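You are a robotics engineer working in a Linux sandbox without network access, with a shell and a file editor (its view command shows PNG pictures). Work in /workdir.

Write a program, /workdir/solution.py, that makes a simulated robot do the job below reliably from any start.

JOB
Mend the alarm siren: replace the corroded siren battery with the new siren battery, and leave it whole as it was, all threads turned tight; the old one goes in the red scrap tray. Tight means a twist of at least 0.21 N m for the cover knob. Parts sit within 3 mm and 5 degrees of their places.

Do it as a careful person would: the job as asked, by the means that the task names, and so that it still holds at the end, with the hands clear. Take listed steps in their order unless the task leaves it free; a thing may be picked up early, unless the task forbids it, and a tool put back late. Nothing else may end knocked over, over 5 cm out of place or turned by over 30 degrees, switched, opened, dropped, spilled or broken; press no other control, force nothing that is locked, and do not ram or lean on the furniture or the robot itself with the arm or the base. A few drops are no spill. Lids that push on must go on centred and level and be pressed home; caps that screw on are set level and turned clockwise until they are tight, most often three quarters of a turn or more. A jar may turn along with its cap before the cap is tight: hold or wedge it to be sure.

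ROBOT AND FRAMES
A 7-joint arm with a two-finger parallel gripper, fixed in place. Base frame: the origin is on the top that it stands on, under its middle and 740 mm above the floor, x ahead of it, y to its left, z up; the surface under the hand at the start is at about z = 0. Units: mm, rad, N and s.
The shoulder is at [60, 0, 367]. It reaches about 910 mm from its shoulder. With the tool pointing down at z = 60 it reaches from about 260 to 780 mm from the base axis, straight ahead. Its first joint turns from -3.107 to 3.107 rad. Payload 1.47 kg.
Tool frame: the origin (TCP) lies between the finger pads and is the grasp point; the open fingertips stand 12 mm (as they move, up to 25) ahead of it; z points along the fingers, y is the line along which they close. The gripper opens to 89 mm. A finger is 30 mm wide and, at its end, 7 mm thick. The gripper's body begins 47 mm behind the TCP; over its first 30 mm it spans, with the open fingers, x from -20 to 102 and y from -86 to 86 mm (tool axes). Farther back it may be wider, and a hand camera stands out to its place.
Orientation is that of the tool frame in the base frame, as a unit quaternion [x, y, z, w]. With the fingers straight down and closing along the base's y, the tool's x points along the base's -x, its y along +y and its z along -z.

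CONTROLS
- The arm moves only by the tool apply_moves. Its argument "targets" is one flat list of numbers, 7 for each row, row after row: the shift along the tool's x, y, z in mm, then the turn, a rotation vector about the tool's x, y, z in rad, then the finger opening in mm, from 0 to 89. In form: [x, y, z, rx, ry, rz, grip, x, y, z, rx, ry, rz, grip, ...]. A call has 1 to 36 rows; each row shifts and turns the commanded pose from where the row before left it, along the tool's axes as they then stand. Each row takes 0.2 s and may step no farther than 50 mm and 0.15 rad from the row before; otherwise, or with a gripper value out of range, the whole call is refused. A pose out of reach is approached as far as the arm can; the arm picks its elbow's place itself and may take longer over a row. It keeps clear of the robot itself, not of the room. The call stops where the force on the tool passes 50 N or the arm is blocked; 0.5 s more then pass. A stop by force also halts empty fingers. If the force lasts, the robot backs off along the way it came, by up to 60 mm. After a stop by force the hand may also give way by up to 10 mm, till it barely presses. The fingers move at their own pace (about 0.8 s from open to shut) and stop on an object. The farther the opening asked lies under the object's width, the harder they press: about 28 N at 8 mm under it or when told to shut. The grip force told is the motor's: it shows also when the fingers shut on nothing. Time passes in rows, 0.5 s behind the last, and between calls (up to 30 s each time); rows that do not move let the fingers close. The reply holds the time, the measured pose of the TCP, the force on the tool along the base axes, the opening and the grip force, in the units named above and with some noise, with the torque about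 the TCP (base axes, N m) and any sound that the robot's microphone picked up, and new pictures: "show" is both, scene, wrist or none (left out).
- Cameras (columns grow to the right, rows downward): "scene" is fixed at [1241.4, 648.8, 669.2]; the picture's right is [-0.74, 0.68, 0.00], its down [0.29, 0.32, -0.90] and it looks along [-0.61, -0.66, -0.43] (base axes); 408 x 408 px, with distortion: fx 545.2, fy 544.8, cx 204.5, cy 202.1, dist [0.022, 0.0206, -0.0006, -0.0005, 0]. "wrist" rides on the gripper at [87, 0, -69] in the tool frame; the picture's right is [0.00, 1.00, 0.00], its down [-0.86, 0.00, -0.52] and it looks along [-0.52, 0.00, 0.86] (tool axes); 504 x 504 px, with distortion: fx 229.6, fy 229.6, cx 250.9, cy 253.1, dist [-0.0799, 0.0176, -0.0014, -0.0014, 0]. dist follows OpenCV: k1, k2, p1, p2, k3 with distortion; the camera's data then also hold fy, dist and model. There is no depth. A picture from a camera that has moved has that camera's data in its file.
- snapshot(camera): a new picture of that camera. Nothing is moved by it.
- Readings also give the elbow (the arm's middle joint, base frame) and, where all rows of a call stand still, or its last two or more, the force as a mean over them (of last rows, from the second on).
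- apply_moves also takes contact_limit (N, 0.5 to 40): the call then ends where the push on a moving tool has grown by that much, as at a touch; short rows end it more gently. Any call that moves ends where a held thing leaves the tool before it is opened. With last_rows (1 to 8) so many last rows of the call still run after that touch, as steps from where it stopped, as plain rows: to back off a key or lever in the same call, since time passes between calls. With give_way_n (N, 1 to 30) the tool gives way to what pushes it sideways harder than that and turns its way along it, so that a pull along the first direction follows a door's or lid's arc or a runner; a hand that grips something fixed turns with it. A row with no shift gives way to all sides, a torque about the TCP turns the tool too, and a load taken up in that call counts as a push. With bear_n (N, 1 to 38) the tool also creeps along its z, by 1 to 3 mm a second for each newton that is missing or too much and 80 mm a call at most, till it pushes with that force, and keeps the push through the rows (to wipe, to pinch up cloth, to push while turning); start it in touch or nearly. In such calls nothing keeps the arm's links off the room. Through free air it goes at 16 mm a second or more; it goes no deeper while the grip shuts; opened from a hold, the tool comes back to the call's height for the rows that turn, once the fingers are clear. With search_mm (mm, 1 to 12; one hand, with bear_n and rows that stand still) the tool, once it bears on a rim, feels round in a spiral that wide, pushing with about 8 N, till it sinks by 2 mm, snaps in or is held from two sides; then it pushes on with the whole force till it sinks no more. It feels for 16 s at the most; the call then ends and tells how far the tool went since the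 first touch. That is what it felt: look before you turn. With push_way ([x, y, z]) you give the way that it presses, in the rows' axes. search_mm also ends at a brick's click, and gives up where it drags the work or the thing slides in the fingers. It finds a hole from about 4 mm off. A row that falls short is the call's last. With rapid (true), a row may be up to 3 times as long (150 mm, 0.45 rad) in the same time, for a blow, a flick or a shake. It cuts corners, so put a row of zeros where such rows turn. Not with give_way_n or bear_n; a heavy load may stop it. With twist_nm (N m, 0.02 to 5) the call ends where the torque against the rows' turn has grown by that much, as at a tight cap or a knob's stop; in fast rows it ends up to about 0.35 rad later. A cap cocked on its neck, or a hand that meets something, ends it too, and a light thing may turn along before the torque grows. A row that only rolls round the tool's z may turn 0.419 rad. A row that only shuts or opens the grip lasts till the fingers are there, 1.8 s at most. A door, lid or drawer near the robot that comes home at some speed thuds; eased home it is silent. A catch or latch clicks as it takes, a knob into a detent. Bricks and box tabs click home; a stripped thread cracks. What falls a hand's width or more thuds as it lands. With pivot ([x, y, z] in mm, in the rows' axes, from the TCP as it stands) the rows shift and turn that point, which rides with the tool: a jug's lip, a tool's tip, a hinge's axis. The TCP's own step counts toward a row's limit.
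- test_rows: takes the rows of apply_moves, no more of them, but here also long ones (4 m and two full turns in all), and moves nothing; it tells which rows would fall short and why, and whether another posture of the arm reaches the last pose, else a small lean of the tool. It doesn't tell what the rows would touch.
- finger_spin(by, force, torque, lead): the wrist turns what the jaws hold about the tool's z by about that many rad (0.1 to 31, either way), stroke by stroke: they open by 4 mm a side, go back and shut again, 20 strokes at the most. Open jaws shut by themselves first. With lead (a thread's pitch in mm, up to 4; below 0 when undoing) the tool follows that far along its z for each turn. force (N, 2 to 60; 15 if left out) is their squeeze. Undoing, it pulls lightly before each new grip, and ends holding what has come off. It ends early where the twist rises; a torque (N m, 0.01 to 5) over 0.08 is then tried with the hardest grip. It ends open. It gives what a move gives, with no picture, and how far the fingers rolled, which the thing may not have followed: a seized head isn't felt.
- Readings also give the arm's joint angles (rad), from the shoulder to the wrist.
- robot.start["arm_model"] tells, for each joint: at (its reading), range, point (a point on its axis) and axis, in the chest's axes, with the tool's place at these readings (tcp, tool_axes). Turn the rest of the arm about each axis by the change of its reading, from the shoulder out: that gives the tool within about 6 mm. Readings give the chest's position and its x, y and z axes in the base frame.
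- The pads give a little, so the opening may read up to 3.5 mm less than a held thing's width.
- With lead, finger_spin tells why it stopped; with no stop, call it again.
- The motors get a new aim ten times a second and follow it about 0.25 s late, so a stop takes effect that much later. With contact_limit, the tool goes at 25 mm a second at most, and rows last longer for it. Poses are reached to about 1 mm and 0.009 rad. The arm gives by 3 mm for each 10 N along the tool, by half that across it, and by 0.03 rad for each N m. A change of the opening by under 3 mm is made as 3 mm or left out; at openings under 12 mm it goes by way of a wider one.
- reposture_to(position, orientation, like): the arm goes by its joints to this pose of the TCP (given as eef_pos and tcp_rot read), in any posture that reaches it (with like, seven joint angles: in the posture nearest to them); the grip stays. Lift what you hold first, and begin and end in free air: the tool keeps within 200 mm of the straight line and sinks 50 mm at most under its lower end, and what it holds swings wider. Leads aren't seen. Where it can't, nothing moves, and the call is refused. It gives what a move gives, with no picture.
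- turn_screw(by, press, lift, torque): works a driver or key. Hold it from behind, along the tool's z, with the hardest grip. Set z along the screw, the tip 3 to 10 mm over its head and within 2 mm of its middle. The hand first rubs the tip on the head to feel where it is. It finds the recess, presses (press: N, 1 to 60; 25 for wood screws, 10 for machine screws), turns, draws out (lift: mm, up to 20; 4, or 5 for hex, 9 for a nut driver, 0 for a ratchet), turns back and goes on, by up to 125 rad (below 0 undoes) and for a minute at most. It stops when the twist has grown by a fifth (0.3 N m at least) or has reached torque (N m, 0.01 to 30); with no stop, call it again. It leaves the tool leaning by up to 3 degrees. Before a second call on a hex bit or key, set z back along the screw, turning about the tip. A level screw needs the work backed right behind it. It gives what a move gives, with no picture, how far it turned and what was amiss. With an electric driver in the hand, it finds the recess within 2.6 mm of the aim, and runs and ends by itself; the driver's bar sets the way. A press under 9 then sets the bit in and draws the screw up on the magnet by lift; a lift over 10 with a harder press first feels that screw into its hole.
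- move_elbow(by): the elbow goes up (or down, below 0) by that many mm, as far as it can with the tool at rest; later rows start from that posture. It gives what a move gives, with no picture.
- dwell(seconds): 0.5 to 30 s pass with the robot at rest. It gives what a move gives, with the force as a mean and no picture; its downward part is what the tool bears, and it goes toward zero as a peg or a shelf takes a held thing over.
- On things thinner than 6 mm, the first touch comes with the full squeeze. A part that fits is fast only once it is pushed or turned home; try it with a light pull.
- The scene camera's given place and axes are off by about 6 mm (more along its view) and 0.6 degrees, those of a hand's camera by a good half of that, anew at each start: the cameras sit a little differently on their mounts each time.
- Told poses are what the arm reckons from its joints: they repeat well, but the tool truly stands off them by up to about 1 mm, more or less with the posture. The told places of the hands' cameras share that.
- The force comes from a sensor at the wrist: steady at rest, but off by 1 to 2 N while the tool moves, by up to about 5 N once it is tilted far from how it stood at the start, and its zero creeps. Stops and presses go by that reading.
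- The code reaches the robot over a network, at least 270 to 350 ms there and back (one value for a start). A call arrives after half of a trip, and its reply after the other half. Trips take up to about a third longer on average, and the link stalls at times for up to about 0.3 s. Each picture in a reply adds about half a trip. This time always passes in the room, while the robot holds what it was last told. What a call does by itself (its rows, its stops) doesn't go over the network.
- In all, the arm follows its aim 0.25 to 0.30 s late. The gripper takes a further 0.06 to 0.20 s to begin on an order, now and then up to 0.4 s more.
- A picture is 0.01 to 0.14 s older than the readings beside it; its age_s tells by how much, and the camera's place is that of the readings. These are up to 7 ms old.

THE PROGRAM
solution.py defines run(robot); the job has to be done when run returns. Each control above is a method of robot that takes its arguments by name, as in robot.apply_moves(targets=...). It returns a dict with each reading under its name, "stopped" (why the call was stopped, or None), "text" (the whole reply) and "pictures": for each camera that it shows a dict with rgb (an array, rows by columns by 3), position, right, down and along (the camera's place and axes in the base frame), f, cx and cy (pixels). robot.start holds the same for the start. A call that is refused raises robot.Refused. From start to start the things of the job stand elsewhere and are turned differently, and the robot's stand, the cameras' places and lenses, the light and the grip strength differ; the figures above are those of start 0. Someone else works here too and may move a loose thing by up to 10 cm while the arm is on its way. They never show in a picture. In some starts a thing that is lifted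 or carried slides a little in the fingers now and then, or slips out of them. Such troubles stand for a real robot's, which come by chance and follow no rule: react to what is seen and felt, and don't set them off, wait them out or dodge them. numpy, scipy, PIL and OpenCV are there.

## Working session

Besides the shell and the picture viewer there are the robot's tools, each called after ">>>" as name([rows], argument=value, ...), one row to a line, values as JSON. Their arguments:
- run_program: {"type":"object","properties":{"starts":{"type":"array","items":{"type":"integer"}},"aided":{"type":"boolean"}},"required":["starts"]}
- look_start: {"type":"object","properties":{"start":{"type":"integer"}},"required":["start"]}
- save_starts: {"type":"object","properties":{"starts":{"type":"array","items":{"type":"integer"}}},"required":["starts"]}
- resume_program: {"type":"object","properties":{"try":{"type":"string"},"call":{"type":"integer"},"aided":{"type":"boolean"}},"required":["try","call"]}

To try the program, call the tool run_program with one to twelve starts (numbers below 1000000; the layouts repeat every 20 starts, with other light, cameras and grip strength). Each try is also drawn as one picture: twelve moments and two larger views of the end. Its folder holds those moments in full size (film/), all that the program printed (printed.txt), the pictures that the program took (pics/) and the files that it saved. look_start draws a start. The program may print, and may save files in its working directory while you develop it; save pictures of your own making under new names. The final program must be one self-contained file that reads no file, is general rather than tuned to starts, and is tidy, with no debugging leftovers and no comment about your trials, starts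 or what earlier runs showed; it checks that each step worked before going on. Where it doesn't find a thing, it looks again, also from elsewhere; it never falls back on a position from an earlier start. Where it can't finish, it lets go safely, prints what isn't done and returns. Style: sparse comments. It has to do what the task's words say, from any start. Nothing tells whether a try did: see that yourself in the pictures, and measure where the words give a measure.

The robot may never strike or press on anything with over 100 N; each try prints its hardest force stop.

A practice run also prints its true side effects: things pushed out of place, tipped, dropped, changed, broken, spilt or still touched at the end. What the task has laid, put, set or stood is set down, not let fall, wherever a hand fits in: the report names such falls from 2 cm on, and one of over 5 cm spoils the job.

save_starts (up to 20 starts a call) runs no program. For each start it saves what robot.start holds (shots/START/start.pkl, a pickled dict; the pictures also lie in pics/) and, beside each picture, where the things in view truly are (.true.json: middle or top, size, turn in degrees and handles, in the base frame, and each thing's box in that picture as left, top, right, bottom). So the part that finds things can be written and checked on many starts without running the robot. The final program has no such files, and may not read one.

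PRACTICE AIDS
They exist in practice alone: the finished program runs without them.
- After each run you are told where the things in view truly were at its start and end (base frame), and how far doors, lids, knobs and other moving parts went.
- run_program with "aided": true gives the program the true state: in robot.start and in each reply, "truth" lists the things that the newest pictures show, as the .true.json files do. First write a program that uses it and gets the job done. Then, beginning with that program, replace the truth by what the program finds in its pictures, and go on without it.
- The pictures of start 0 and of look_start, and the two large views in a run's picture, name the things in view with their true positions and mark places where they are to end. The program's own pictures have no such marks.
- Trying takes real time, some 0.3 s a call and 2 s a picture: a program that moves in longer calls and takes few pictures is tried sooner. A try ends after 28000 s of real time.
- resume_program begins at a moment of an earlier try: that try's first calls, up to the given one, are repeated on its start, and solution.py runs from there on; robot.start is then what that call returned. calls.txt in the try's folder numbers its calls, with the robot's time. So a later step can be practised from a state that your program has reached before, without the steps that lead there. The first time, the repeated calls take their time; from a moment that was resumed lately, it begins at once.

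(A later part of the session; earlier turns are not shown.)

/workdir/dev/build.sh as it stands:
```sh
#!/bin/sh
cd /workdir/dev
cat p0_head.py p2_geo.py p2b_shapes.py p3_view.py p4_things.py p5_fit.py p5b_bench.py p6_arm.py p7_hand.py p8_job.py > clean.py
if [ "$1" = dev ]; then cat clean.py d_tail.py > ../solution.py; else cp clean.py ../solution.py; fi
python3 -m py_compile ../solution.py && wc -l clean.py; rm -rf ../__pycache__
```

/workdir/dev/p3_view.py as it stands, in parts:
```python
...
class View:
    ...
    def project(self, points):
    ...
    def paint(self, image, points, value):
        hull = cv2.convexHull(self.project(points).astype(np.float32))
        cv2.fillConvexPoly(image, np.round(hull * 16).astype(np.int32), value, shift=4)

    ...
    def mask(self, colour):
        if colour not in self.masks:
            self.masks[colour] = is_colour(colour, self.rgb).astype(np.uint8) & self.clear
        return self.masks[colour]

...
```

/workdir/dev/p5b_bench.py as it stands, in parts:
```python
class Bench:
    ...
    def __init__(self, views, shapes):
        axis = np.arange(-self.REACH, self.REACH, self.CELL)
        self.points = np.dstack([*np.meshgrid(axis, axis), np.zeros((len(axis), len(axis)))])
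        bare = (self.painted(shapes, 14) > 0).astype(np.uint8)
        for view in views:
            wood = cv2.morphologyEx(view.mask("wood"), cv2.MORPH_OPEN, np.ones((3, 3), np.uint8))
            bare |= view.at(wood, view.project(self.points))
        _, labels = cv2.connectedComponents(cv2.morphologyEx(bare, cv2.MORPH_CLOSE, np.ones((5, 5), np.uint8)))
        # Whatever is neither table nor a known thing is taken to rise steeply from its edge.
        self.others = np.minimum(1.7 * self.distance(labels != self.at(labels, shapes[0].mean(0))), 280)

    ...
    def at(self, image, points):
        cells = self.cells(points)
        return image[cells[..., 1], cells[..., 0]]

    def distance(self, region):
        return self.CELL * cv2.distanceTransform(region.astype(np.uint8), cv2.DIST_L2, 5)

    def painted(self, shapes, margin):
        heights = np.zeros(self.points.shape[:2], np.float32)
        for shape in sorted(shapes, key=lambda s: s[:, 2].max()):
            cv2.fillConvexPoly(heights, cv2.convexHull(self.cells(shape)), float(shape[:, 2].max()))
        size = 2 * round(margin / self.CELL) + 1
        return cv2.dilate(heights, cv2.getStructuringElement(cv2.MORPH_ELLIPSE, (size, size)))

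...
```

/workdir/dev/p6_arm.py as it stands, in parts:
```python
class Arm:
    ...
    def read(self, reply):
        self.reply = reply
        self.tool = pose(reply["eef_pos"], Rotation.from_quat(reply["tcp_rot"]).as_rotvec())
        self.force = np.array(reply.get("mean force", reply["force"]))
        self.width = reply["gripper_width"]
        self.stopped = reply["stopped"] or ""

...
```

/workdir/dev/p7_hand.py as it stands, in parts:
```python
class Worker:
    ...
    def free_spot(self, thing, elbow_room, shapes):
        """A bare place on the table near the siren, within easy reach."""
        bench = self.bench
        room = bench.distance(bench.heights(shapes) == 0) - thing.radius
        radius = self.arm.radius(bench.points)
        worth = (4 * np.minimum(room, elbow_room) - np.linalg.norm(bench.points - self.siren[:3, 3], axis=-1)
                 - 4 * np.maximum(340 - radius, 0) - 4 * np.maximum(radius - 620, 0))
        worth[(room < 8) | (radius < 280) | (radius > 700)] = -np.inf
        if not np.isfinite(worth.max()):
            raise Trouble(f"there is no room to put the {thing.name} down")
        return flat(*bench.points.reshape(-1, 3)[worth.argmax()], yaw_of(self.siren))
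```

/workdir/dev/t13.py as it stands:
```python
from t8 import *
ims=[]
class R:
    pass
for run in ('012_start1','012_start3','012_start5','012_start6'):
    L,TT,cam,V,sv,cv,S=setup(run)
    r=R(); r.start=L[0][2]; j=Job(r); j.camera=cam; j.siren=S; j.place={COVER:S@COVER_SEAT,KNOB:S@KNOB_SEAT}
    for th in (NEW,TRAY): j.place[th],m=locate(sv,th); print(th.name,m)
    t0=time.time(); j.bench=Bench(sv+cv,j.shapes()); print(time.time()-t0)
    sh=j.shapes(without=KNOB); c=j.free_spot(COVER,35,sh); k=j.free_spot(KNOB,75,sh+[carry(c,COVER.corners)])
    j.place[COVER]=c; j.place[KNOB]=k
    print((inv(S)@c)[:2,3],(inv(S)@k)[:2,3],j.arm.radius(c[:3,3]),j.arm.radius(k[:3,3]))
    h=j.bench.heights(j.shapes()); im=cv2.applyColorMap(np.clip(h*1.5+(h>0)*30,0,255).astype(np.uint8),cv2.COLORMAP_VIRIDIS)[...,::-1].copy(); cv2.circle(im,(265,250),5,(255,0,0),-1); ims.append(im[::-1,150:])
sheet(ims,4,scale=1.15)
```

View /workdir/pics/a.png

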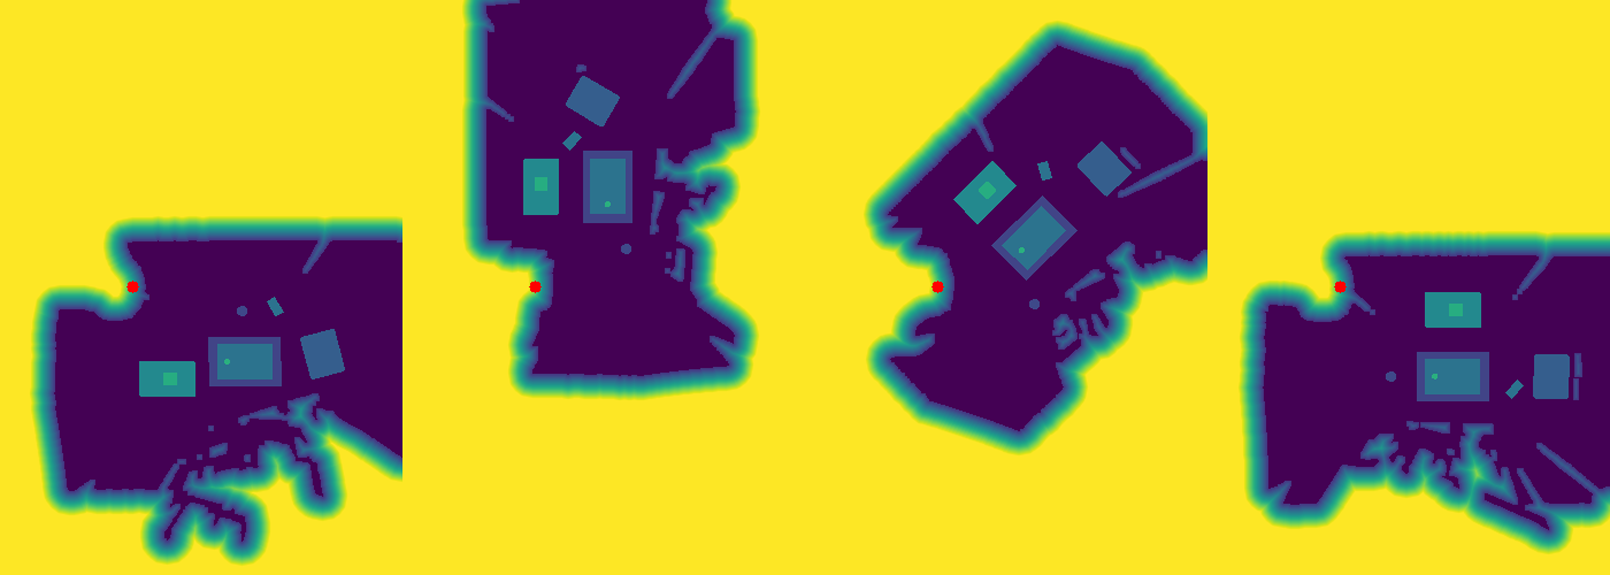

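```bash
cd /workdir/dev; python3 - <<'E'
s=open('p5b_bench.py').read()
a=s.index("        bare = (self.painted"); b=s.index("        # Whatever")
s=s[:a]+'''        votes = np.zeros(self.points.shape[:2])
        for view in views:
            clear = view.clear.copy()
            for shape in shapes:
                view.paint(clear, shape, 0)
            wood = cv2.morphologyEx(view.mask("wood"), cv2.MORPH_OPEN, np.ones((5, 5), np.uint8))
            votes += view.at(clear * (2.5 * wood - 1.5), view.project(self.points))
        bare = ((votes > 0) | (self.painted(shapes, 14) > 0)).astype(np.uint8)
        for change in (cv2.MORPH_OPEN, cv2.MORPH_CLOSE):
            bare = cv2.morphologyEx(bare, change, np.ones((7, 7), np.uint8))
        _, labels = cv2.connectedComponents(bare)
'''+s[b:]
open('p5b_bench.py','w').write(s)
s=open('p7_hand.py').read()
s=s.replace('''                 - 4 * np.maximum(340''','''                 + np.minimum(bench.distance(bench.others == 0), 170)
                 - 4 * np.maximum(340''')
open('p7_hand.py','w').write(s)
E
./build.sh dev; python3 t13.py | grep -v battery | grep -v tray
```

```text
1079 clean.py
012_start1 siren [ 0.4 -0.4  0. ]  -0.5 m0.62 -> [ 0.1 -0.1  0. ]   0.3 m0.89 [ 85.2   -3.56 -67.05]
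0.3221924304962158
[270.12  58.94] [   9.07 -175.9 ] 341.66651869915495 389.15191121206124
012_start3 siren [0.4 3.3 0. ]   1.0 m0.27 -> [0.6 0.1 0. ]  -0.1 m0.88 [ 84.69   2.62 -73.14]
0.32906484603881836
[  -2.32 -230.15] [-206.33 -226.36] 352.4565930721115 556.4092468678068
012_start5 siren [ 0.4 -0.4  0. ]  -0.1 m0.40 -> [ 0.4 -0.4  0. ]  -0.2 m0.90 [ 87.22   0.38 -63.19]
0.25786566734313965
[ -15.24 -230.13] [-202.57  -21.41] 390.1179308875715 568.2253074265524
012_start6 siren [0.1 0.7 0. ]   0.2 m0.65 -> [-0.4  0.5  0. ]  -0.1 m0.88 [ 84.6   -0.34 -62.69]
0.44968080520629883
[  -1.27 -230.52] [214.43 -14.22] 400.00202499487426 344.40676532263416
```

View /workdir/pics/a.png

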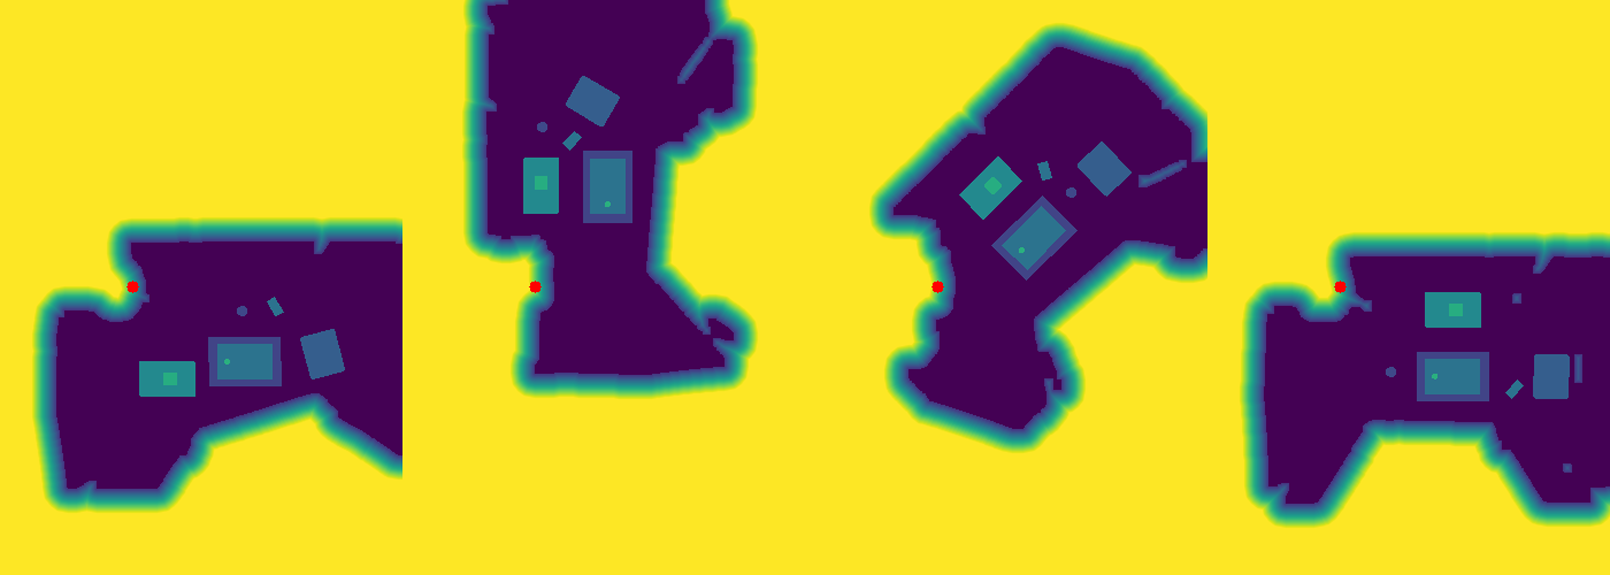

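>>> run_program(starts=[2], aided=true)

```text
start 2: the program ran to its end; ended at 703 s after 189 calls; force stops 0; side effects: none; picture: runs/013_start2/film.png
truly, at the start (base frame, mm): new siren battery middle [555.0, -166.0, 22.0], turned -170.0 degrees; siren cover middle [250.0, -310.0, 59.0], turned 180.0 degrees; cover knob middle [188.0, -310.0, 85.0], turned 180.0 degrees; scrap top [481.0, -325.0, 4.0], turned 67.0 degrees; red scrap tray middle [481.0, -325.0, 15.0], turned 67.0 degrees; leaflet middle [361.0, -628.0, 133.0], turned 179.0 degrees
truly, at the end (base frame, mm): siren cover middle [249.0, -310.0, 59.0], turned -180.0 degrees; cover knob middle [188.0, -310.0, 85.0], turned -158.0 degrees; corroded siren battery middle [486.0, -327.0, 26.0], turned -127.0 degrees; scrap top [481.0, -325.0, 4.0], turned 67.0 degrees; red scrap tray middle [481.0, -325.0, 15.0], turned 67.0 degrees; leaflet middle [361.0, -628.0, 133.0], turned 179.0 degrees
knob height -0.6996893498366887
search corroded battery (484.4 -326.1 5.1 y-37.2 t0.0)
The siren is mended, and the corroded battery is in the scrap tray.
```

```bash
cd /workdir; ls runs | tail -3; cut -c1-230 runs/013_start2/trace.txt | sed 's/F \[[^]]*\] //; s/Tz [-0-9.]* //' | grep -v "reach\.\|\.reach " | head -150
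```

```text
012_start5
012_start6
013_start2
1 survey.go t1 [422.1, -301.8, 342.2] yaw180.0 [0.0, 0.0] w 88.9 j7 2.447    | 
2 survey.go t3 [253.5, -306.0, 341.9] yaw180.0 [0.002, 0.0] w 88.9 j7 2.178    | 
3 survey.look_around.travel.go t4 [252.7, -305.7, 289.5] yaw167.4 [-0.004, 0.004] w 88.9 j7 2.386    | 
4 survey.look_around.view_past_load t6 [253.1, -305.4, 290.2] yaw167.6 [-0.002, 0.002] w 88.9 j7 2.384 {'show': 'wrist'}   | new[555, -166, 22]/-170/0 sir[250, -310, 59]/180/0 cov[188, -310, 85]/180/0 red
5 survey.look_around.travel.go t9 [253.5, -305.7, 290.0] yaw-102.6 [-0.003, -0.003] w 88.9 j7 0.89    | 
6 survey.look_around.view_past_load t10 [253.5, -305.7, 290.0] yaw-102.8 [-0.003, -0.002] w 88.9 j7 0.894 {'show': 'wrist'}   | new[555, -166, 22]/-170/0 sir[250, -310, 59]/180/0 cov[188, -310, 85]/180/0 
7 survey.look_around.travel.go t14 [252.6, -306.0, 290.0] yaw-12.7 [0.0, -0.0] w 88.9 j7 -0.597    | 
8 survey.look_around.view_past_load t15 [252.8, -306.2, 290.7] yaw-12.7 [0.002, -0.0] w 88.9 j7 -0.595 {'show': 'wrist'}   | new[555, -166, 22]/-170/0 sir[250, -310, 59]/180/0 cov[188, -310, 85]/180/0 red[
9 survey.look_around.travel.go t18 [252.9, -305.8, 289.9] yaw77.2 [0.003, -0.0] w 88.9 j7 -2.037    | 
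10 survey.look_around.view_past_load t19 [253.1, -305.7, 289.9] yaw77.1 [0.003, -0.0] w 88.9 j7 -2.033 {'show': 'wrist'}   | new[555, -166, 22]/-170/0 sir[250, -310, 59]/180/0 cov[188, -310, 85]/180/0 r
   calibrate (250.0 -309.7 0.0 y179.7 t0.0) m0.89 [ 9.128e+01  3.000e-02 -7.384e+01]
11 survey.look_around.travel.go t22 [190.1, -300.0, 155.1] yaw68.7 [0.004, 0.001] w 88.9 j7 -2.077    | 
12 survey.look_around.view_past_load t23 [190.5, -300.0, 155.3] yaw68.8 [0.004, -0.002] w 88.9 j7 -2.073 {'show': 'wrist'}   | new[555, -166, 22]/-170/0 sir[250, -310, 59]/180/0 cov[188, -310, 85]/180/0
13 survey.look_around.travel.go t26 [280.4, -299.5, 155.3] yaw-8.8 [-0.006, 0.002] w 88.9 j7 -0.806    | 
14 survey.look_around.view_past_load t28 [280.3, -299.6, 155.4] yaw-8.6 [-0.004, 0.0] w 88.9 j7 -0.81 {'show': 'wrist'}   | new[555, -166, 22]/-170/0 sir[250, -310, 59]/180/0 cov[188, -310, 85]/180/0 red[4
15 survey.look_around.travel.go t31 [190.5, -298.9, 155.0] yaw-111.5 [0.006, -0.001] w 88.9 j7 0.951    | 
16 survey.look_around.view_past_load t32 [190.5, -299.1, 155.0] yaw-111.3 [0.006, -0.001] w 88.9 j7 0.949 {'show': 'wrist'}   | new[555, -166, 22]/-170/0 sir[250, -310, 59]/180/0 cov[188, -310, 85]/180/0
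17 survey.look_around.travel.go t35 [280.5, -299.5, 155.1] yaw171.3 [-0.004, -0.002] w 88.9 j7 2.351    | 
18 survey.look_around.view_past_load t36 [280.2, -299.5, 155.1] yaw171.5 [-0.004, -0.002] w 88.9 j7 2.346 {'show': 'wrist'}   | new[555, -166, 22]/-170/0 sir[250, -310, 59]/180/0 cov[188, -310, 85]/180/0 
   calibrate (249.9 -309.9 0.0 y-179.8 t0.0) m0.88 [ 92.01  -1.08 -73.84]
   survey {'siren cover': '(249.9 -309.9 16.0 y-179.8 t0.0)', 'cover knob': '(187.9 -310.1 76.0 y-179.8 t0.0)', 'new battery': '(555.0 -165.5 0.0 y-79.0 t0.0)', 'scrap tray': '(483.4 -324.8 0.0 y68.0 t0.0)'}
19 unscrew.grip_for_turning.straddle.travel.go t42 [187.9, -310.4, 166.1] yaw-89.5 [0.006, 0.0] w 52.1 j7 0.565    | 
20 unscrew.grip_for_turning.straddle t43 [188.0, -310.7, 166.2] yaw-89.7 [0.006, 0.0] w 52.1 j7 0.569 {'show': 'wrist'}   | new[555, -166, 22]/-170/0 sir[250, -310, 59]/180/0 cov[188, -310, 85]/180/0 red
   follow cover knob True m1.00 f0.91 (187.9 -309.9 76.0 y176.6 t0.0)
21 unscrew.grip_for_turning.straddle.go t45 [188.0, -310.6, 144.6] yaw-93.5 [-0.002, -0.004] w 52.1 j7 0.562 {'contact_limit': 6}   | 
22 unscrew.grip_for_turning.straddle t46 [188.0, -310.4, 144.7] yaw-93.5 [-0.0, -0.003] w 52.1 j7 0.562 {'show': 'wrist'}   | new[555, -166, 22]/-170/0 sir[250, -310, 59]/180/0 cov[188, -310, 85]/180/0 re
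   follow cover knob True m1.00 f0.84 (188.0 -310.0 76.0 y176.7 t0.0)
24 unscrew.grip_for_turning.straddle t49 [188.0, -309.9, 102.5] yaw-93.4 [-0.001, -0.001] w 52.1 j7 0.216 {'contact_limit': 5}   | 
25 unscrew.grip_for_turning.straddle t50 [188.2, -309.9, 102.7] yaw-93.4 [-0.001, -0.001] w 52.1 j7 0.218 {'show': 'wrist'}   | new[555, -166, 22]/-170/0 sir[250, -310, 59]/180/0 cov[188, -310, 85]/180/0 r
   follow cover knob True m0.91 f0.86 (187.8 -310.0 76.0 y178.5 t0.0)
27 unscrew.spin t125 [188.3, -309.6, 106.4] yaw86.6 [-0.017, 0.001] w 47.6 j7 -2.705 {'by': -28, 'force': 20, 'lead': -1.0} -15.725  | 
28 unscrew.spin t200 [187.6, -310.5, 109.1] yaw86.6 [0.005, -0.006] w 47.6 j7 -2.758 {'by': -28, 'force': 20, 'lead': -1.0} -15.708  | 
29 unscrew.spin t245 [187.7, -310.5, 115.7] yaw86.4 [0.007, -0.002] w 31.5 j7 -2.744 {'by': -28, 'force': 20, 'lead': -1.0} -9.425 it has come off its thread and is still held | 
30 park.hover.travel.go t247 [187.6, -310.4, 133.9] yaw86.4 [0.007, -0.002] w 31.5 j7 -2.695 {'contact_limit': 12}   | 
31 park.hover.travel.go t252 [35.8, -340.6, 133.2] yaw-89.5 [0.001, 0.001] w 31.5 j7 -0.084    | 
32 park.hover.travel.go t256 [36.4, -340.5, 76.2] yaw-89.9 [0.001, 0.001] w 31.5 j7 -0.356 {'contact_limit': 6}   | 
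33 park.hover.check_hold t257 [36.5, -340.3, 76.3] yaw-89.9 [0.001, 0.001] w 31.5 j7 -0.356 {'show': 'wrist'}   | new[555, -166, 22]/-170/0 sir[250, -310, 59]/180/0 cov[37, -341, 57]/-171/1 red[481, -3
   hold cover knob [ 0.   0.  28.2] yaw-0.0 [0. 0.] m1.04 (36.5 -340.3 48.1 y-89.9 t0.1)
34 park.set_down.lower.go t259 [35.9, -340.1, 51.7] yaw-90.0 [0.003, 0.003] w 31.5 j7 -0.454 {'contact_limit': 6}   | 
36 park.set_down.lower.check_hold t261 [36.0, -340.0, 50.3] yaw-89.9 [0.003, 0.003] w 31.5 j7 -0.461 {'show': 'wrist'}   | new[555, -166, 22]/-170/0 sir[250, -310, 59]/180/0 cov[36, -340, 31]/-171/1 red[4
   hold cover knob [ 0.   0.  28.2] yaw-0.0 [-0. -0.] m1.00 (36.1 -339.9 22.1 y-89.9 t0.2)
37 park.set_down.lower t265 [35.8, -339.7, 28.0] yaw-89.9 [0.001, 0.001] w 31.5 j7 -0.524 {'contact_limit': 4}  stopped in row 14: the force on the tool changed by as much as was asked; the commanded po
   lowered cover knob gap-0.2 off0.4
38 park.set_down.release.fingers t266 [35.8, -339.7, 28.0] yaw-89.9 [0.001, 0.001] w 51.4 j7 -0.524    | 
39 park.set_down.release.go t268 [36.2, -339.3, 72.9] yaw-89.9 [0.001, 0.001] w 51.4 j7 -0.384    | 
40 park.set_down t269 [36.2, -339.6, 72.9] yaw-89.9 [0.001, 0.001] w 51.4 j7 -0.382 {'show': 'wrist'}   | new[555, -166, 22]/-170/0 sir[250, -310, 59]/180/0 cov[36, -340, 9]/-171/0 red[481, -325, 15]/67
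   follow cover knob True m1.00 f0.85 (36.0 -339.8 0.0 y-87.6 t0.0)
41 park.take.straddle.travel.go t272 [36.2, -339.6, 139.8] yaw-90.0 [0.001, 0.001] w 51.4 j7 -0.051 {'contact_limit': 12}   | 
42 park.take.straddle.travel.go t276 [250.3, -309.1, 163.9] yaw0.5 [-0.006, -0.002] w 74.5 j7 -0.997    | 
43 park.take.straddle t277 [249.9, -309.0, 163.9] yaw0.2 [-0.004, -0.002] w 74.5 j7 -0.997 {'show': 'wrist'}   | new[555, -166, 22]/-170/0 sir[250, -310, 59]/180/0 cov[36, -340, 9]/-171/0 red[481, -325, 
   follow siren cover True m0.99 f0.82 (250.1 -310.0 16.0 y-179.9 t0.0)
44 park.take.straddle.go t279 [250.1, -309.4, 143.4] yaw0.2 [-0.004, -0.002] w 74.5 j7 -1.031 {'contact_limit': 6}   | 
45 park.take.straddle t280 [250.0, -309.4, 143.6] yaw0.2 [-0.004, -0.002] w 74.5 j7 -1.031 {'show': 'wrist'}   | new[555, -166, 22]/-170/0 sir[250, -310, 59]/180/0 cov[36, -340, 9]/-171/0 red[481, -325, 
   follow siren cover True m0.95 f0.80 (250.2 -309.9 16.0 y-179.9 t0.0)
47 park.take.straddle t283 [250.3, -310.2, 102.1] yaw0.2 [0.004, 0.004] w 74.5 j7 -1.154 {'contact_limit': 5}   | 
48 park.take.straddle t284 [250.1, -309.9, 102.3] yaw0.3 [0.004, 0.004] w 74.5 j7 -1.154 {'show': 'wrist'}   | new[555, -166, 22]/-170/0 sir[250, -310, 59]/180/0 cov[36, -340, 9]/-171/0 red[481, -325, 1
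   follow siren cover True m0.86 f0.65 (250.3 -310.1 16.0 y-179.8 t0.0)
49 park.take.fingers t287 [250.1, -309.8, 102.3] yaw0.3 [0.006, 0.004] w 44.1 j7 -1.155    | 
50 park.hover.travel.go t291 [249.8, -309.9, 193.8] yaw0.3 [0.004, 0.004] w 44.1 j7 -0.981 {'contact_limit': 12}   | 
51 park.hover.travel.go t295 [391.8, -79.0, 193.5] yaw0.3 [0.004, 0.004] w 44.1 j7 -0.272    | 
52 park.hover.travel.go t298 [391.7, -80.1, 135.4] yaw0.2 [0.006, -0.002] w 44.1 j7 -0.241 {'contact_limit': 6}   | 
53 park.hover.check_hold t299 [392.1, -80.1, 135.8] yaw0.3 [0.006, -0.004] w 44.1 j7 -0.241 {'show': 'wrist'}   | new[555, -166, 22]/-170/0 sir[392, -80, 93]/-180/0 cov[36, -340, 9]/-171/0 cor[305, -312,
   hold siren cover [-0.2  0.  86.2] yaw-180.0 [0.006 0.   ] m0.81 (392.4 -80.4 49.6 y-179.7 t0.2)
54 park.set_down.lower.go t301 [392.3, -80.2, 109.7] yaw0.2 [0.004, -0.004] w 44.1 j7 -0.218 {'contact_limit': 6}   | 
59 park.set_down.lower.check_hold t306 [391.6, -79.3, 107.9] yaw0.3 [0.008, -0.004] w 44.1 j7 -0.215 {'show': 'wrist'}   | new[555, -166, 22]/-170/0 sir[392, -79, 65]/-180/0 cov[36, -340, 9]/-171/0 cor[
   hold siren cover [-0.3  0.  86.1] yaw-180.0 [0.006 0.   ] m0.81 (392.0 -79.6 21.8 y-179.7 t0.3)
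60 park.set_down.lower t310 [391.8, -79.4, 86.7] yaw0.2 [0.006, -0.004] w 44.1 j7 -0.19 {'contact_limit': 4}  stopped in row 13: the force on the tool changed by as much as was asked; the commanded pose 
   lowered siren cover gap0.3 off0.3
61 park.set_down.release.fingers t312 [391.9, -79.3, 86.7] yaw0.3 [0.008, -0.004] w 75.6 j7 -0.19    | 
62 park.set_down.release.go t313 [391.2, -79.1, 131.5] yaw0.3 [0.008, -0.004] w 75.6 j7 -0.236    | 
63 park.set_down t314 [391.2, -79.2, 131.3] yaw0.3 [0.008, -0.004] w 75.6 j7 -0.236 {'show': 'wrist'}   | new[555, -166, 22]/-170/0 sir[392, -79, 43]/-180/0 cov[36, -340, 9]/-171/0 cor[305, -312, 38]/18
   follow siren cover True m0.98 f1.00 (392.1 -79.4 0.0 y-179.7 t0.0)
64 inspect_holder.travel.go t318 [304.3, -310.7, 129.7] yaw-90.0 [0.003, 0.006] w 49.7 j7 0.586    | 
65 inspect_holder t319 [304.6, -309.9, 129.6] yaw-89.8 [0.003, 0.003] w 49.7 j7 0.588 {'show': 'wrist'}   | new[555, -166, 22]/-170/0 sir[392, -79, 43]/-180/0 cov[36, -340, 9]/-171/0 cor[305, -312, 38]/1
   follow corroded battery True m0.94 f0.66 (304.9 -309.5 16.0 y-90.0 t0.0)
66 scrap.take.straddle.travel.go t321 [303.8, -309.0, 164.6] yaw-90.1 [0.0, 0.0] w 49.7 j7 0.649    | 
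67 scrap.take.straddle t322 [303.9, -309.0, 164.5] yaw-90.1 [0.0, 0.0] w 49.7 j7 0.649 {'show': 'wrist'}   | new[555, -166, 22]/-170/0 sir[392, -79, 43]/-180/0 cov[36, -340, 9]/-171/0 cor[305, -312, 38]
   follow corroded battery True m0.95 f0.65 (304.7 -309.6 16.0 y-89.7 t0.0)
68 scrap.take.straddle.go t325 [304.2, -309.8, 101.2] yaw-90.1 [0.0, 0.0] w 49.7 j7 0.552 {'contact_limit': 6}   | 
69 scrap.take.straddle t326 [304.2, -309.8, 101.0] yaw-90.1 [0.0, 0.0] w 49.7 j7 0.552 {'show': 'wrist'}   | new[555, -166, 22]/-170/0 sir[392, -79, 43]/-180/0 cov[36, -340, 9]/-171/0 cor[305, -312, 38]/1
   follow corroded battery True m0.92 f0.65 (304.7 -309.7 16.0 y-89.8 t0.0)
71 scrap.take.straddle t330 [304.8, -309.7, 59.0] yaw-89.6 [0.0, -0.0] w 49.7 j7 0.476 {'contact_limit': 5}   | 
72 scrap.take.straddle t331 [304.6, -309.7, 59.2] yaw-89.6 [0.0, -0.0] w 49.7 j7 0.476 {'show': 'wrist'}   | new[555, -166, 22]/-170/0 sir[392, -79, 43]/-180/0 cov[36, -340, 9]/-171/0 cor[305, -312, 38]
   follow corroded battery True m0.76 f0.49 (304.7 -308.8 16.0 y-89.8 t0.0)
73 scrap.take.fingers t333 [304.6, -309.7, 59.2] yaw-89.6 [0.0, -0.0] w 30.1 j7 0.476    | 
74 scrap.hover.travel.go t336 [304.3, -309.1, 107.8] yaw-89.6 [0.0, -0.0] w 30.1 j7 0.552 {'contact_limit': 12}   | 
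75 scrap.hover.travel.go t338 [484.7, -325.8, 107.6] yaw-37.7 [-0.001, -0.002] w 30.1 j7 0.005    | 
76 scrap.hover.travel.go t339 [484.2, -325.6, 96.7] yaw-37.8 [-0.001, -0.002] w 30.1 j7 0.005 {'contact_limit': 6}   | 
77 scrap.hover.check_hold t340 [484.1, -325.5, 96.9] yaw-37.8 [-0.001, -0.002] w 30.1 j7 0.005 {'show': 'wrist'}   | new[555, -166, 22]/-170/0 sir[392, -79, 43]/-180/0 cov[36, -340, 9]/-171/0 cor[486,
   hold corroded battery [-0.9  0.  43.2] yaw-0.0 [ 0. -0.] m0.60 (483.3 -325.0 53.7 y-37.8 t0.1)
78 scrap.view_past_load t342 [484.1, -325.5, 96.8] yaw-37.8 [-0.001, -0.002] w 30.1 j7 0.005 {'show': 'wrist'}   | new[555, -166, 22]/-170/0 sir[392, -79, 43]/-180/0 cov[36, -340, 9]/-171/0 cor[486, -3
   follow scrap tray True m0.75 f0.98 (478.5 -324.3 0.0 y67.1 t0.0)
79 scrap.set_down.lower.go t344 [483.9, -325.4, 70.9] yaw-37.3 [-0.001, -0.002] w 30.1 j7 -0.003 {'contact_limit': 6}   | 
81 scrap.set_down.lower.check_hold t346 [483.9, -325.4, 69.4] yaw-37.3 [-0.001, -0.002] w 30.1 j7 -0.002 {'show': 'wrist'}   | new[555, -166, 22]/-170/0 sir[392, -79, 43]/-180/0 cov[36, -340, 9]/-171/0
   hold corroded battery [-0.9  0.  43.1] yaw-0.0 [0. 0.] m0.60 (483.1 -324.9 26.3 y-37.3 t0.1)
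82 scrap.set_down.lower t350 [484.8, -326.0, 47.1] yaw-37.3 [0.0, -0.0] w 30.1 j7 -0.005 {'contact_limit': 4}  stopped in row 15: the force on the tool changed by as much as was asked; the commanded pos
   lowered corroded battery gap-0.0 off0.9
83 scrap.set_down.release.fingers t352 [484.0, -325.3, 47.2] yaw-37.3 [0.0, -0.0] w 50.4 j7 -0.003    | 
84 scrap.set_down.release.go t353 [483.7, -325.4, 91.9] yaw-37.3 [0.002, -0.001] w 50.4 j7 -0.007    | 
85 scrap.set_down t354 [483.7, -325.5, 91.7] yaw-37.3 [0.0, -0.0] w 50.4 j7 -0.007 {'show': 'wrist'}   | new[555, -166, 22]/-170/0 sir[392, -79, 43]/-180/0 cov[36, -340, 9]/-171/0 cor[486, -327, 26]/-12
   follow corroded battery True m0.74 f0.58 (483.8 -325.3 4.0 y-37.1 t0.0)
86 scrap t356 [483.7, -325.5, 91.7] yaw-37.3 [0.0, -0.0] w 50.4 j7 -0.007 {'show': 'wrist'}   | new[555, -166, 22]/-170/0 sir[392, -79, 43]/-180/0 cov[36, -340, 9]/-171/0 cor[486, -327, 26]/-127/0 red[48
   follow scrap tray True m0.72 f0.83 (478.5 -324.1 0.0 y67.1 t0.0)
87 fit.take.straddle.travel.go t358 [555.1, -165.8, 166.3] yaw-79.0 [0.001, 0.004] w 50.4 j7 1.005    | 
88 fit.take.straddle t359 [554.9, -166.1, 166.0] yaw-78.9 [0.001, 0.004] w 50.4 j7 1.002 {'show': 'wrist'}   | new[555, -166, 22]/-170/0 sir[392, -79, 43]/-180/0 cov[36, -340, 9]/-171/0 cor[486, -327, 26
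   follow new battery True m0.93 f0.81 (554.2 -163.5 0.0 y-79.4 t0.0)
89 fit.take.straddle.go t363 [554.1, -164.5, 85.4] yaw-79.4 [-0.001, 0.006] w 50.4 j7 0.988 {'contact_limit': 6}   | 
90 fit.take.straddle t364 [554.1, -164.4, 85.6] yaw-79.4 [0.001, 0.004] w 50.4 j7 0.988 {'show': 'wrist'}   | new[555, -166, 22]/-170/0 sir[392, -79, 43]/-180/0 cov[36, -340, 9]/-171/0 cor[486, -327, 26]
   follow new battery True m0.94 f0.88 (554.0 -163.2 0.0 y-79.6 t0.0)
94 fit.take.straddle t370 [553.6, -163.4, 42.6] yaw-79.4 [0.003, 0.0] w 50.4 j7 0.981 {'contact_limit': 5}   | 
95 fit.take.straddle t371 [553.3, -163.4, 42.6] yaw-79.4 [0.003, 0.0] w 50.4 j7 0.981 {'show': 'wrist'}   | new[555, -166, 22]/-170/0 sir[392, -79, 43]/-180/0 cov[36, -340, 9]/-171/0 red[481, -325, 15]/67
   follow new battery True m0.97 f0.80 (553.9 -162.7 0.0 y-79.6 t0.0)
96 fit.take.fingers t373 [553.4, -163.4, 42.7] yaw-79.4 [0.004, -0.001] w 30.1 j7 0.983    | 
97 fit.hover.travel.go t376 [553.9, -163.0, 107.1] yaw-79.4 [0.004, -0.001] w 30.1 j7 0.998 {'contact_limit': 12}   | 
98 fit.hover.travel.go t380 [303.6, -309.3, 109.0] yaw-90.0 [-0.007, -0.004] w 30.1 j7 0.56    | 
99 fit.hover.check_hold t381 [304.1, -309.0, 108.9] yaw-90.0 [-0.007, -0.004] w 30.1 j7 0.562 {'show': 'wrist'}   | new[304, -312, 88]/-180/1 sir[392, -79, 43]/-180/0 cov[36, -340, 9]/-171/0 cor[486, -3
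   hold new battery [-0.6  0.  42.6] yaw0.0 [0.002 0.   ] m0.88 (303.8 -308.6 66.3 y-90.0 t0.4)
100 fit.set_down.lower.go t383 [304.4, -310.1, 82.9] yaw-90.2 [0.001, 0.001] w 30.1 j7 0.517 {'contact_limit': 6}   | 
105 fit.set_down.lower.check_hold t388 [305.8, -310.0, 80.4] yaw-90.0 [0.0, 0.0] w 30.1 j7 0.515 {'show': 'wrist'}   | new[306, -313, 60]/-180/0 sir[392, -79, 43]/-180/0 cov[36, -340, 9]/-171/0 cor[486, -
   hold new battery [-0.4  0.  42.4] yaw-0.0 [ 0.002 -0.   ] m0.78 (305.8 -309.6 38.0 y-90.0 t0.1)
110 fit.set_down.lower t396 [305.6, -309.9, 58.5] yaw-90.2 [0.0, 0.0] w 30.1 j7 0.482 {'contact_limit': 4}  stopped in row 12: the force on the tool changed by as much as was asked; the commanded pose 
   lowered new battery gap0.1 off0.7
111 fit.set_down.release.fingers t398 [305.6, -309.9, 58.5] yaw-90.0 [0.0, 0.0] w 50.4 j7 0.482    | 
112 fit.set_down.release.go t399 [305.1, -309.3, 103.3] yaw-90.0 [0.001, -0.001] w 50.4 j7 0.548    | 
113 fit.set_down t400 [304.9, -309.4, 103.6] yaw-90.0 [0.0, 0.0] w 50.4 j7 0.548 {'show': 'wrist'}   | new[306, -313, 38]/180/0 sir[392, -79, 43]/-180/0 cov[36, -340, 9]/-171/0 cor[486, -327, 26]/-127/0
   follow new battery True m0.89 f0.87 (305.3 -309.8 16.0 y-89.9 t0.0)
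114 fit.take.straddle.travel.go t402 [305.1, -308.9, 123.9] yaw-90.0 [0.0, 0.0] w 50.4 j7 0.586 {'contact_limit': 12}   | 
115 fit.take.straddle.travel.go t405 [391.6, -78.8, 164.5] yaw0.5 [0.0, -0.006] w 75.2 j7 -0.234    | 
116 fit.take.straddle t406 [391.4, -79.2, 164.2] yaw0.3 [0.0, -0.004] w 75.2 j7 -0.236 {'show': 'wrist'}   | new[306, -313, 38]/180/0 sir[392, -79, 43]/-180/0 cov[36, -340, 9]/-171/0 cor[486, -327, 26]
   follow siren cover True m0.99 f0.91 (391.8 -79.4 0.0 y-179.7 t0.0)
117 fit.take.straddle.go t409 [391.1, -79.7, 126.7] yaw0.3 [0.0, -0.004] w 75.2 j7 -0.232 {'contact_limit': 6}   | 
118 fit.take.straddle t410 [391.2, -79.7, 127.0] yaw0.3 [0.002, -0.004] w 75.2 j7 -0.232 {'show': 'wrist'}   | new[306, -313, 38]/180/0 sir[392, -79, 43]/-180/0 cov[36, -340, 9]/-171/0 red[481, -325, 15]/
   follow siren cover True m0.98 f0.98 (392.2 -79.7 0.0 y-179.7 t0.0)
120 fit.take.straddle t413 [392.0, -80.1, 85.7] yaw0.3 [0.002, -0.004] w 75.2 j7 -0.227 {'contact_limit': 5}   | 
121 fit.take.straddle t414 [392.0, -80.1, 85.6] yaw0.3 [0.002, -0.004] w 75.2 j7 -0.227 {'show': 'wrist'}   | new[306, -313, 38]/180/0 sir[392, -79, 43]/-180/0 cov[36, -340, 9]/-171/0 red[481, -325, 15
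   follow siren cover True m0.90 f0.73 (392.1 -79.7 0.0 y-179.7 t0.0)
122 fit.take.fingers t417 [392.0, -80.4, 85.4] yaw0.3 [-0.004, 0.002] w 44.1 j7 -0.241    | 
123 fit.hover.travel.go t422 [391.9, -80.1, 193.1] yaw0.3 [-0.006, 0.004] w 44.1 j7 -0.248 {'contact_limit': 12}   | 
124 fit.hover.travel.go t425 [250.0, -310.6, 193.3] yaw0.3 [-0.006, 0.004] w 44.1 j7 -0.953    | 
125 fit.hover.travel.go t428 [250.5, -310.1, 151.3] yaw0.3 [-0.006, 0.004] w 44.1 j7 -1.025 {'contact_limit': 6}   | 
126 fit.hover.check_hold t429 [250.5, -310.3, 151.6] yaw0.3 [-0.006, 0.004] w 44.1 j7 -1.025 {'show': 'wrist'}   | new[306, -313, 38]/180/0 sir[251, -310, 109]/-180/0 cov[36, -340, 9]/-171/0 red[481, -
   hold siren cover [ 0.8  0.  85.4] yaw179.9 [-0.004  0.   ] m0.81 (250.8 -310.0 66.2 y-179.6 t0.3)
127 fit.set_down.lower.go t431 [250.0, -310.0, 124.9] yaw0.2 [0.0, -0.004] w 44.1 j7 -1.101 {'contact_limit': 6}   | 
132 fit.set_down.lower.check_hold t437 [249.0, -310.1, 123.1] yaw0.2 [0.0, -0.004] w 44.1 j7 -1.11 {'show': 'wrist'}   | new[306, -313, 38]/180/0 sir[249, -310, 81]/-180/0 cov[36, -340, 9]/-171/0 red[48
   hold siren cover [ 0.8  0.  85.5] yaw179.9 [-0.004  0.   ] m0.81 (249.8 -310.4 37.6 y-179.7 t0.3)
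133 fit.set_down.lower t440 [249.1, -310.4, 101.8] yaw0.2 [-0.002, -0.002] w 44.1 j7 -1.185 {'contact_limit': 4}  stopped in row 13: the force on the tool changed by as much as was asked; the commanded
   lowered siren cover gap0.0 off0.7
134 fit.set_down.release.fingers t442 [249.0, -310.2, 101.8] yaw0.2 [-0.002, -0.002] w 75.6 j7 -1.185    | 
135 fit.set_down.release.go t443 [249.8, -309.9, 147.3] yaw0.2 [0.0, -0.004] w 75.6 j7 -1.033    | 
136 fit.set_down t444 [249.6, -310.0, 147.0] yaw0.2 [-0.002, -0.002] w 75.6 j7 -1.035 {'show': 'wrist'}   | new[306, -313, 38]/180/0 sir[249, -310, 59]/-180/0 cov[36, -340, 9]/-171/0 red[481, -325, 15]/67
```

View /workdir/runs/013_start2/film.png

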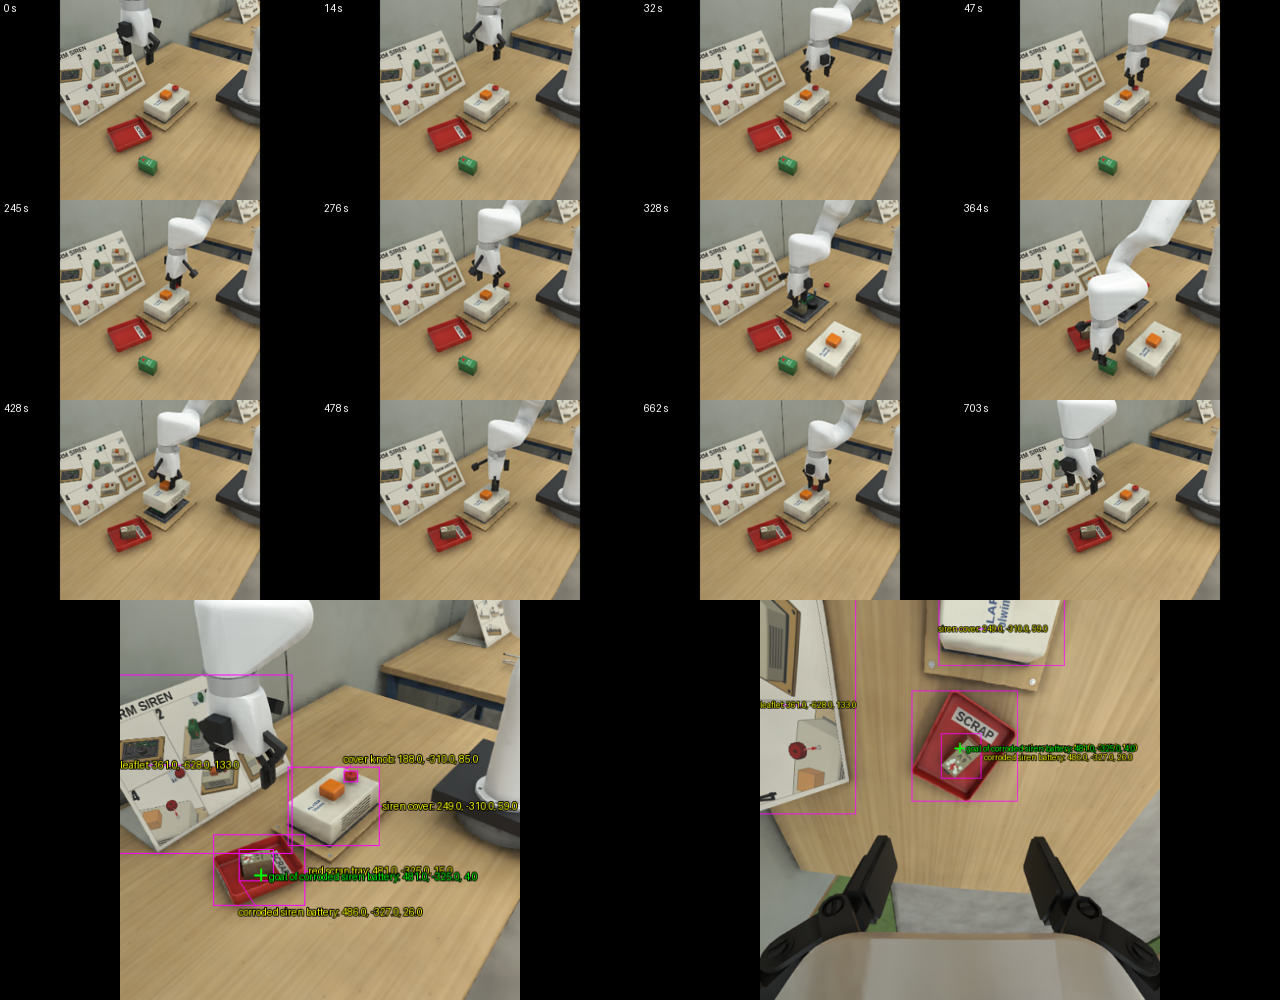

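```bash
cd /workdir; cat > dev/tr.sh <<'E'
#!/bin/sh
# usage: tr.sh run from to
awk -v a="$2" -v b="$3" '/^[0-9]/{n=$1} n>=a && n<=b' /workdir/runs/$1/trace.txt | sed "s/Tz [-0-9.]* //; s/{'show': 'wrist'}//; s/j7 [-0-9.]* //; s/: the force on the tool changed.*|/ TOUCH |/; s/'contact_limit': /cl/" | grep -v "\.reach " | cut -c1-${4:-175}
E
chmod +x dev/tr.sh; dev/tr.sh 013_start2 150 190 | grep -v "look_around"; tail -32 runs/013_start2/calls.txt | cut -c1-110 | head -20
```

```text
150 screw_on.fit.set_down.lower.check_hold t475 [188.3, -310.1, 130.3] yaw-59.9 [-0.001, -0.002] F [0.2, -0.1, -0.1] w 31.5    | new[306, -313, 38]/180/0 sir[249, -310, 59]/-1
   hold cover knob [-0.2  0.  26.1] yaw0.0 [0.001 0.   ] m1.00 (188.2 -309.9 104.2 y-59.9 t0.1)
151 screw_on.fit.set_down.lower t478 [187.9, -310.1, 108.3] yaw-59.9 [0.0, -0.0] F [0.8, 0.1, 0.7] w 31.5 {cl4}  stopped in row 13 TOUCH | 
   lowered cover knob gap0.2 off0.2
152 screw_on.fit.set_down.release.fingers t480 [187.9, -310.0, 108.2] yaw-59.9 [0.001, -0.003] F [0.7, 0.2, 0.5] w 52.5    | 
153 screw_on.fit.set_down.release.go t481 [188.4, -310.0, 153.0] yaw-59.9 [-0.0, -0.004] F [0.3, -0.6, 0.4] w 52.5    | 
154 screw_on.fit.set_down t482 [188.3, -310.0, 152.7] yaw-59.9 [0.0, -0.0] F [0.3, -0.3, 0.6] w 52.5    | new[306, -313, 38]/180/0 sir[249, -310, 59]/-180/0 cov[188, -310, 91]
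   follow cover knob True m1.00 f0.85 (187.9 -310.2 82.0 y-29.8 t0.0)
155 screw_on.grip_for_turning.straddle.travel.go t483 [187.7, -310.4, 164.9] yaw-59.9 [0.001, -0.003] F [0.0, 0.2, 0.4] w 52.5    | 
156 screw_on.grip_for_turning.straddle t484 [187.8, -310.5, 164.8] yaw-59.9 [0.0, -0.0] F [0.3, 0.1, 0.1] w 52.5    | new[306, -313, 38]/180/0 sir[249, -310, 59]/-180/0 cov[18
   follow cover knob True m1.00 f0.91 (187.8 -309.9 82.0 y-1.6 t0.0)
157 screw_on.grip_for_turning.straddle.go t486 [188.0, -309.9, 149.8] yaw-31.3 [0.0, -0.0] F [0.7, 0.0, 0.5] w 52.5 {cl6}   | 
158 screw_on.grip_for_turning.straddle t487 [188.0, -309.9, 150.0] yaw-31.5 [0.002, -0.001] F [0.3, 0.2, 0.8] w 52.5    | new[306, -313, 38]/180/0 sir[249, -310, 59]/-180/0 co
   follow cover knob True m1.00 f0.88 (188.4 -310.0 82.0 y-14.3 t0.0)
160 screw_on.grip_for_turning.straddle t491 [188.1, -309.7, 109.0] yaw-44.3 [0.0, -0.0] F [0.5, 0.4, 0.6] w 52.5 {cl5}   | 
161 screw_on.grip_for_turning.straddle t492 [187.9, -309.6, 109.0] yaw-44.3 [0.0, -0.0] F [0.3, 0.4, 0.4] w 52.5    | new[306, -313, 38]/180/0 sir[249, -310, 59]/-180/0 cov[18
   follow cover knob True m0.95 f0.90 (187.8 -310.0 82.0 y-2.0 t0.0)
165 screw_on.spin t561 [187.5, -309.7, 106.3] yaw95.7 [0.012, 0.008] F [0.2, 0.4, 0.5] w 47.2 {'by': 31, 'force': 20, 'lead': 1.0, 'torque': 0.3} 19.548  | 
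166 screw_on.spin t624 [188.3, -309.6, 103.6] yaw84.5 [0.007, -0.005] F [0.2, -0.1, 0.5] w 46.9 {'by': 31, 'force': 20, 'lead': 1.0, 'torque': 0.3} 15.882  | 
167 screw_on t625 [188.0, -309.9, 105.5] yaw84.5 [0.008, -0.006] F [0.3, 0.2, 0.5] w 46.9    | 
168 screw_on.spin t650 [187.6, -310.0, 105.5] yaw-179.5 [0.006, -0.008] F [0.1, -0.3, 0.4] w 46.9 {'by': 31, 'force': 20, 'lead': 1.0, 'torque': 0.3} 2.304 the twist at the wr
169 screw_on.spin t662 [187.9, -310.0, 105.4] yaw179.8 [0.006, -0.008] F [0.2, 0.0, 0.5] w 44.8 {'by': 31, 'force': 20, 'lead': 1.0, 'torque': 0.3} 0.017 the twist at the wris
170 screw_on.release.fingers t663 [187.8, -310.0, 105.4] yaw179.8 [0.006, -0.008] F [0.4, 0.0, 0.1] w 51.4    | 
171 screw_on.release.go t665 [187.0, -309.5, 150.4] yaw179.8 [0.006, -0.01] F [0.0, 0.1, -0.2] w 51.4    | 
172 screw_on.knob_height t666 [187.5, -309.5, 150.8] yaw179.8 [0.006, -0.008] F [0.3, 0.1, 0.1] w 52.1    | new[306, -313, 38]/180/0 sir[249, -310, 59]/-180/0 cov[188, -310, 8
   knob height -0.6996893498366887
   follow scrap tray True m0.79 f0.75 (480.7 -324.5 0.0 y67.2 t0.0)
   follow corroded battery False m0.53 f0.53 (483.8 -325.3 4.0 y-37.1 t0.0)
   SEARCH corroded battery (484.4 -326.1 5.1 y-37.2 t0.0)
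189 let_go t703 [483.8, -325.6, 249.5] yaw-172.5 [0.002, -0.002] F [0.0, -0.2, 0.5] w 88.9    | 
158 487.4 s apply_moves
159 488.9 s apply_moves
160 491.0 s apply_moves
161 492.1 s apply_moves
162 493.4 s apply_moves
163 494.5 s apply_moves
164 495.6 s apply_moves
165 560.9 s finger_spin
166 623.5 s finger_spin
167 624.6 s apply_moves
168 649.8 s finger_spin
169 662.0 s finger_spin
170 663.3 s apply_moves
171 664.8 s apply_moves
172 665.9 s apply_moves
173 668.0 s apply_moves
174 669.1 s apply_moves
175 672.6 s apply_moves
176 673.6 s apply_moves
177 677.1 s apply_moves
```

```bash
cd /workdir; cat > solution.py <<'E'
import numpy as np, math
from scipy.spatial.transform import Rotation
def run(robot):
    def yaw(r):
        R=Rotation.from_quat(r['tcp_rot']).as_matrix(); return math.degrees(math.atan2(R[1,0],R[0,0]))
    def knob(r): return [(t['yaw'],t['centre'][2]) for t in r.get('truth',[]) if t['name']=='cover knob']
    r=robot.apply_moves(targets=[0,0,0,0,0,0,0],show='wrist'); print('grip',r['torque'],r['gripper_width'],r['finger_force'],round(yaw(r),1),knob(r))
    for k in range(14):
        r=robot.apply_moves(targets=[0,0,0,0,0,-0.008,0, 0,0,0,0,0,0,0],show='wrist' if k%3==2 else 'none')
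        print(k,r['torque'][2],round(yaw(r),1),knob(r),r['stopped'])
E
```

```text
(no output)
```

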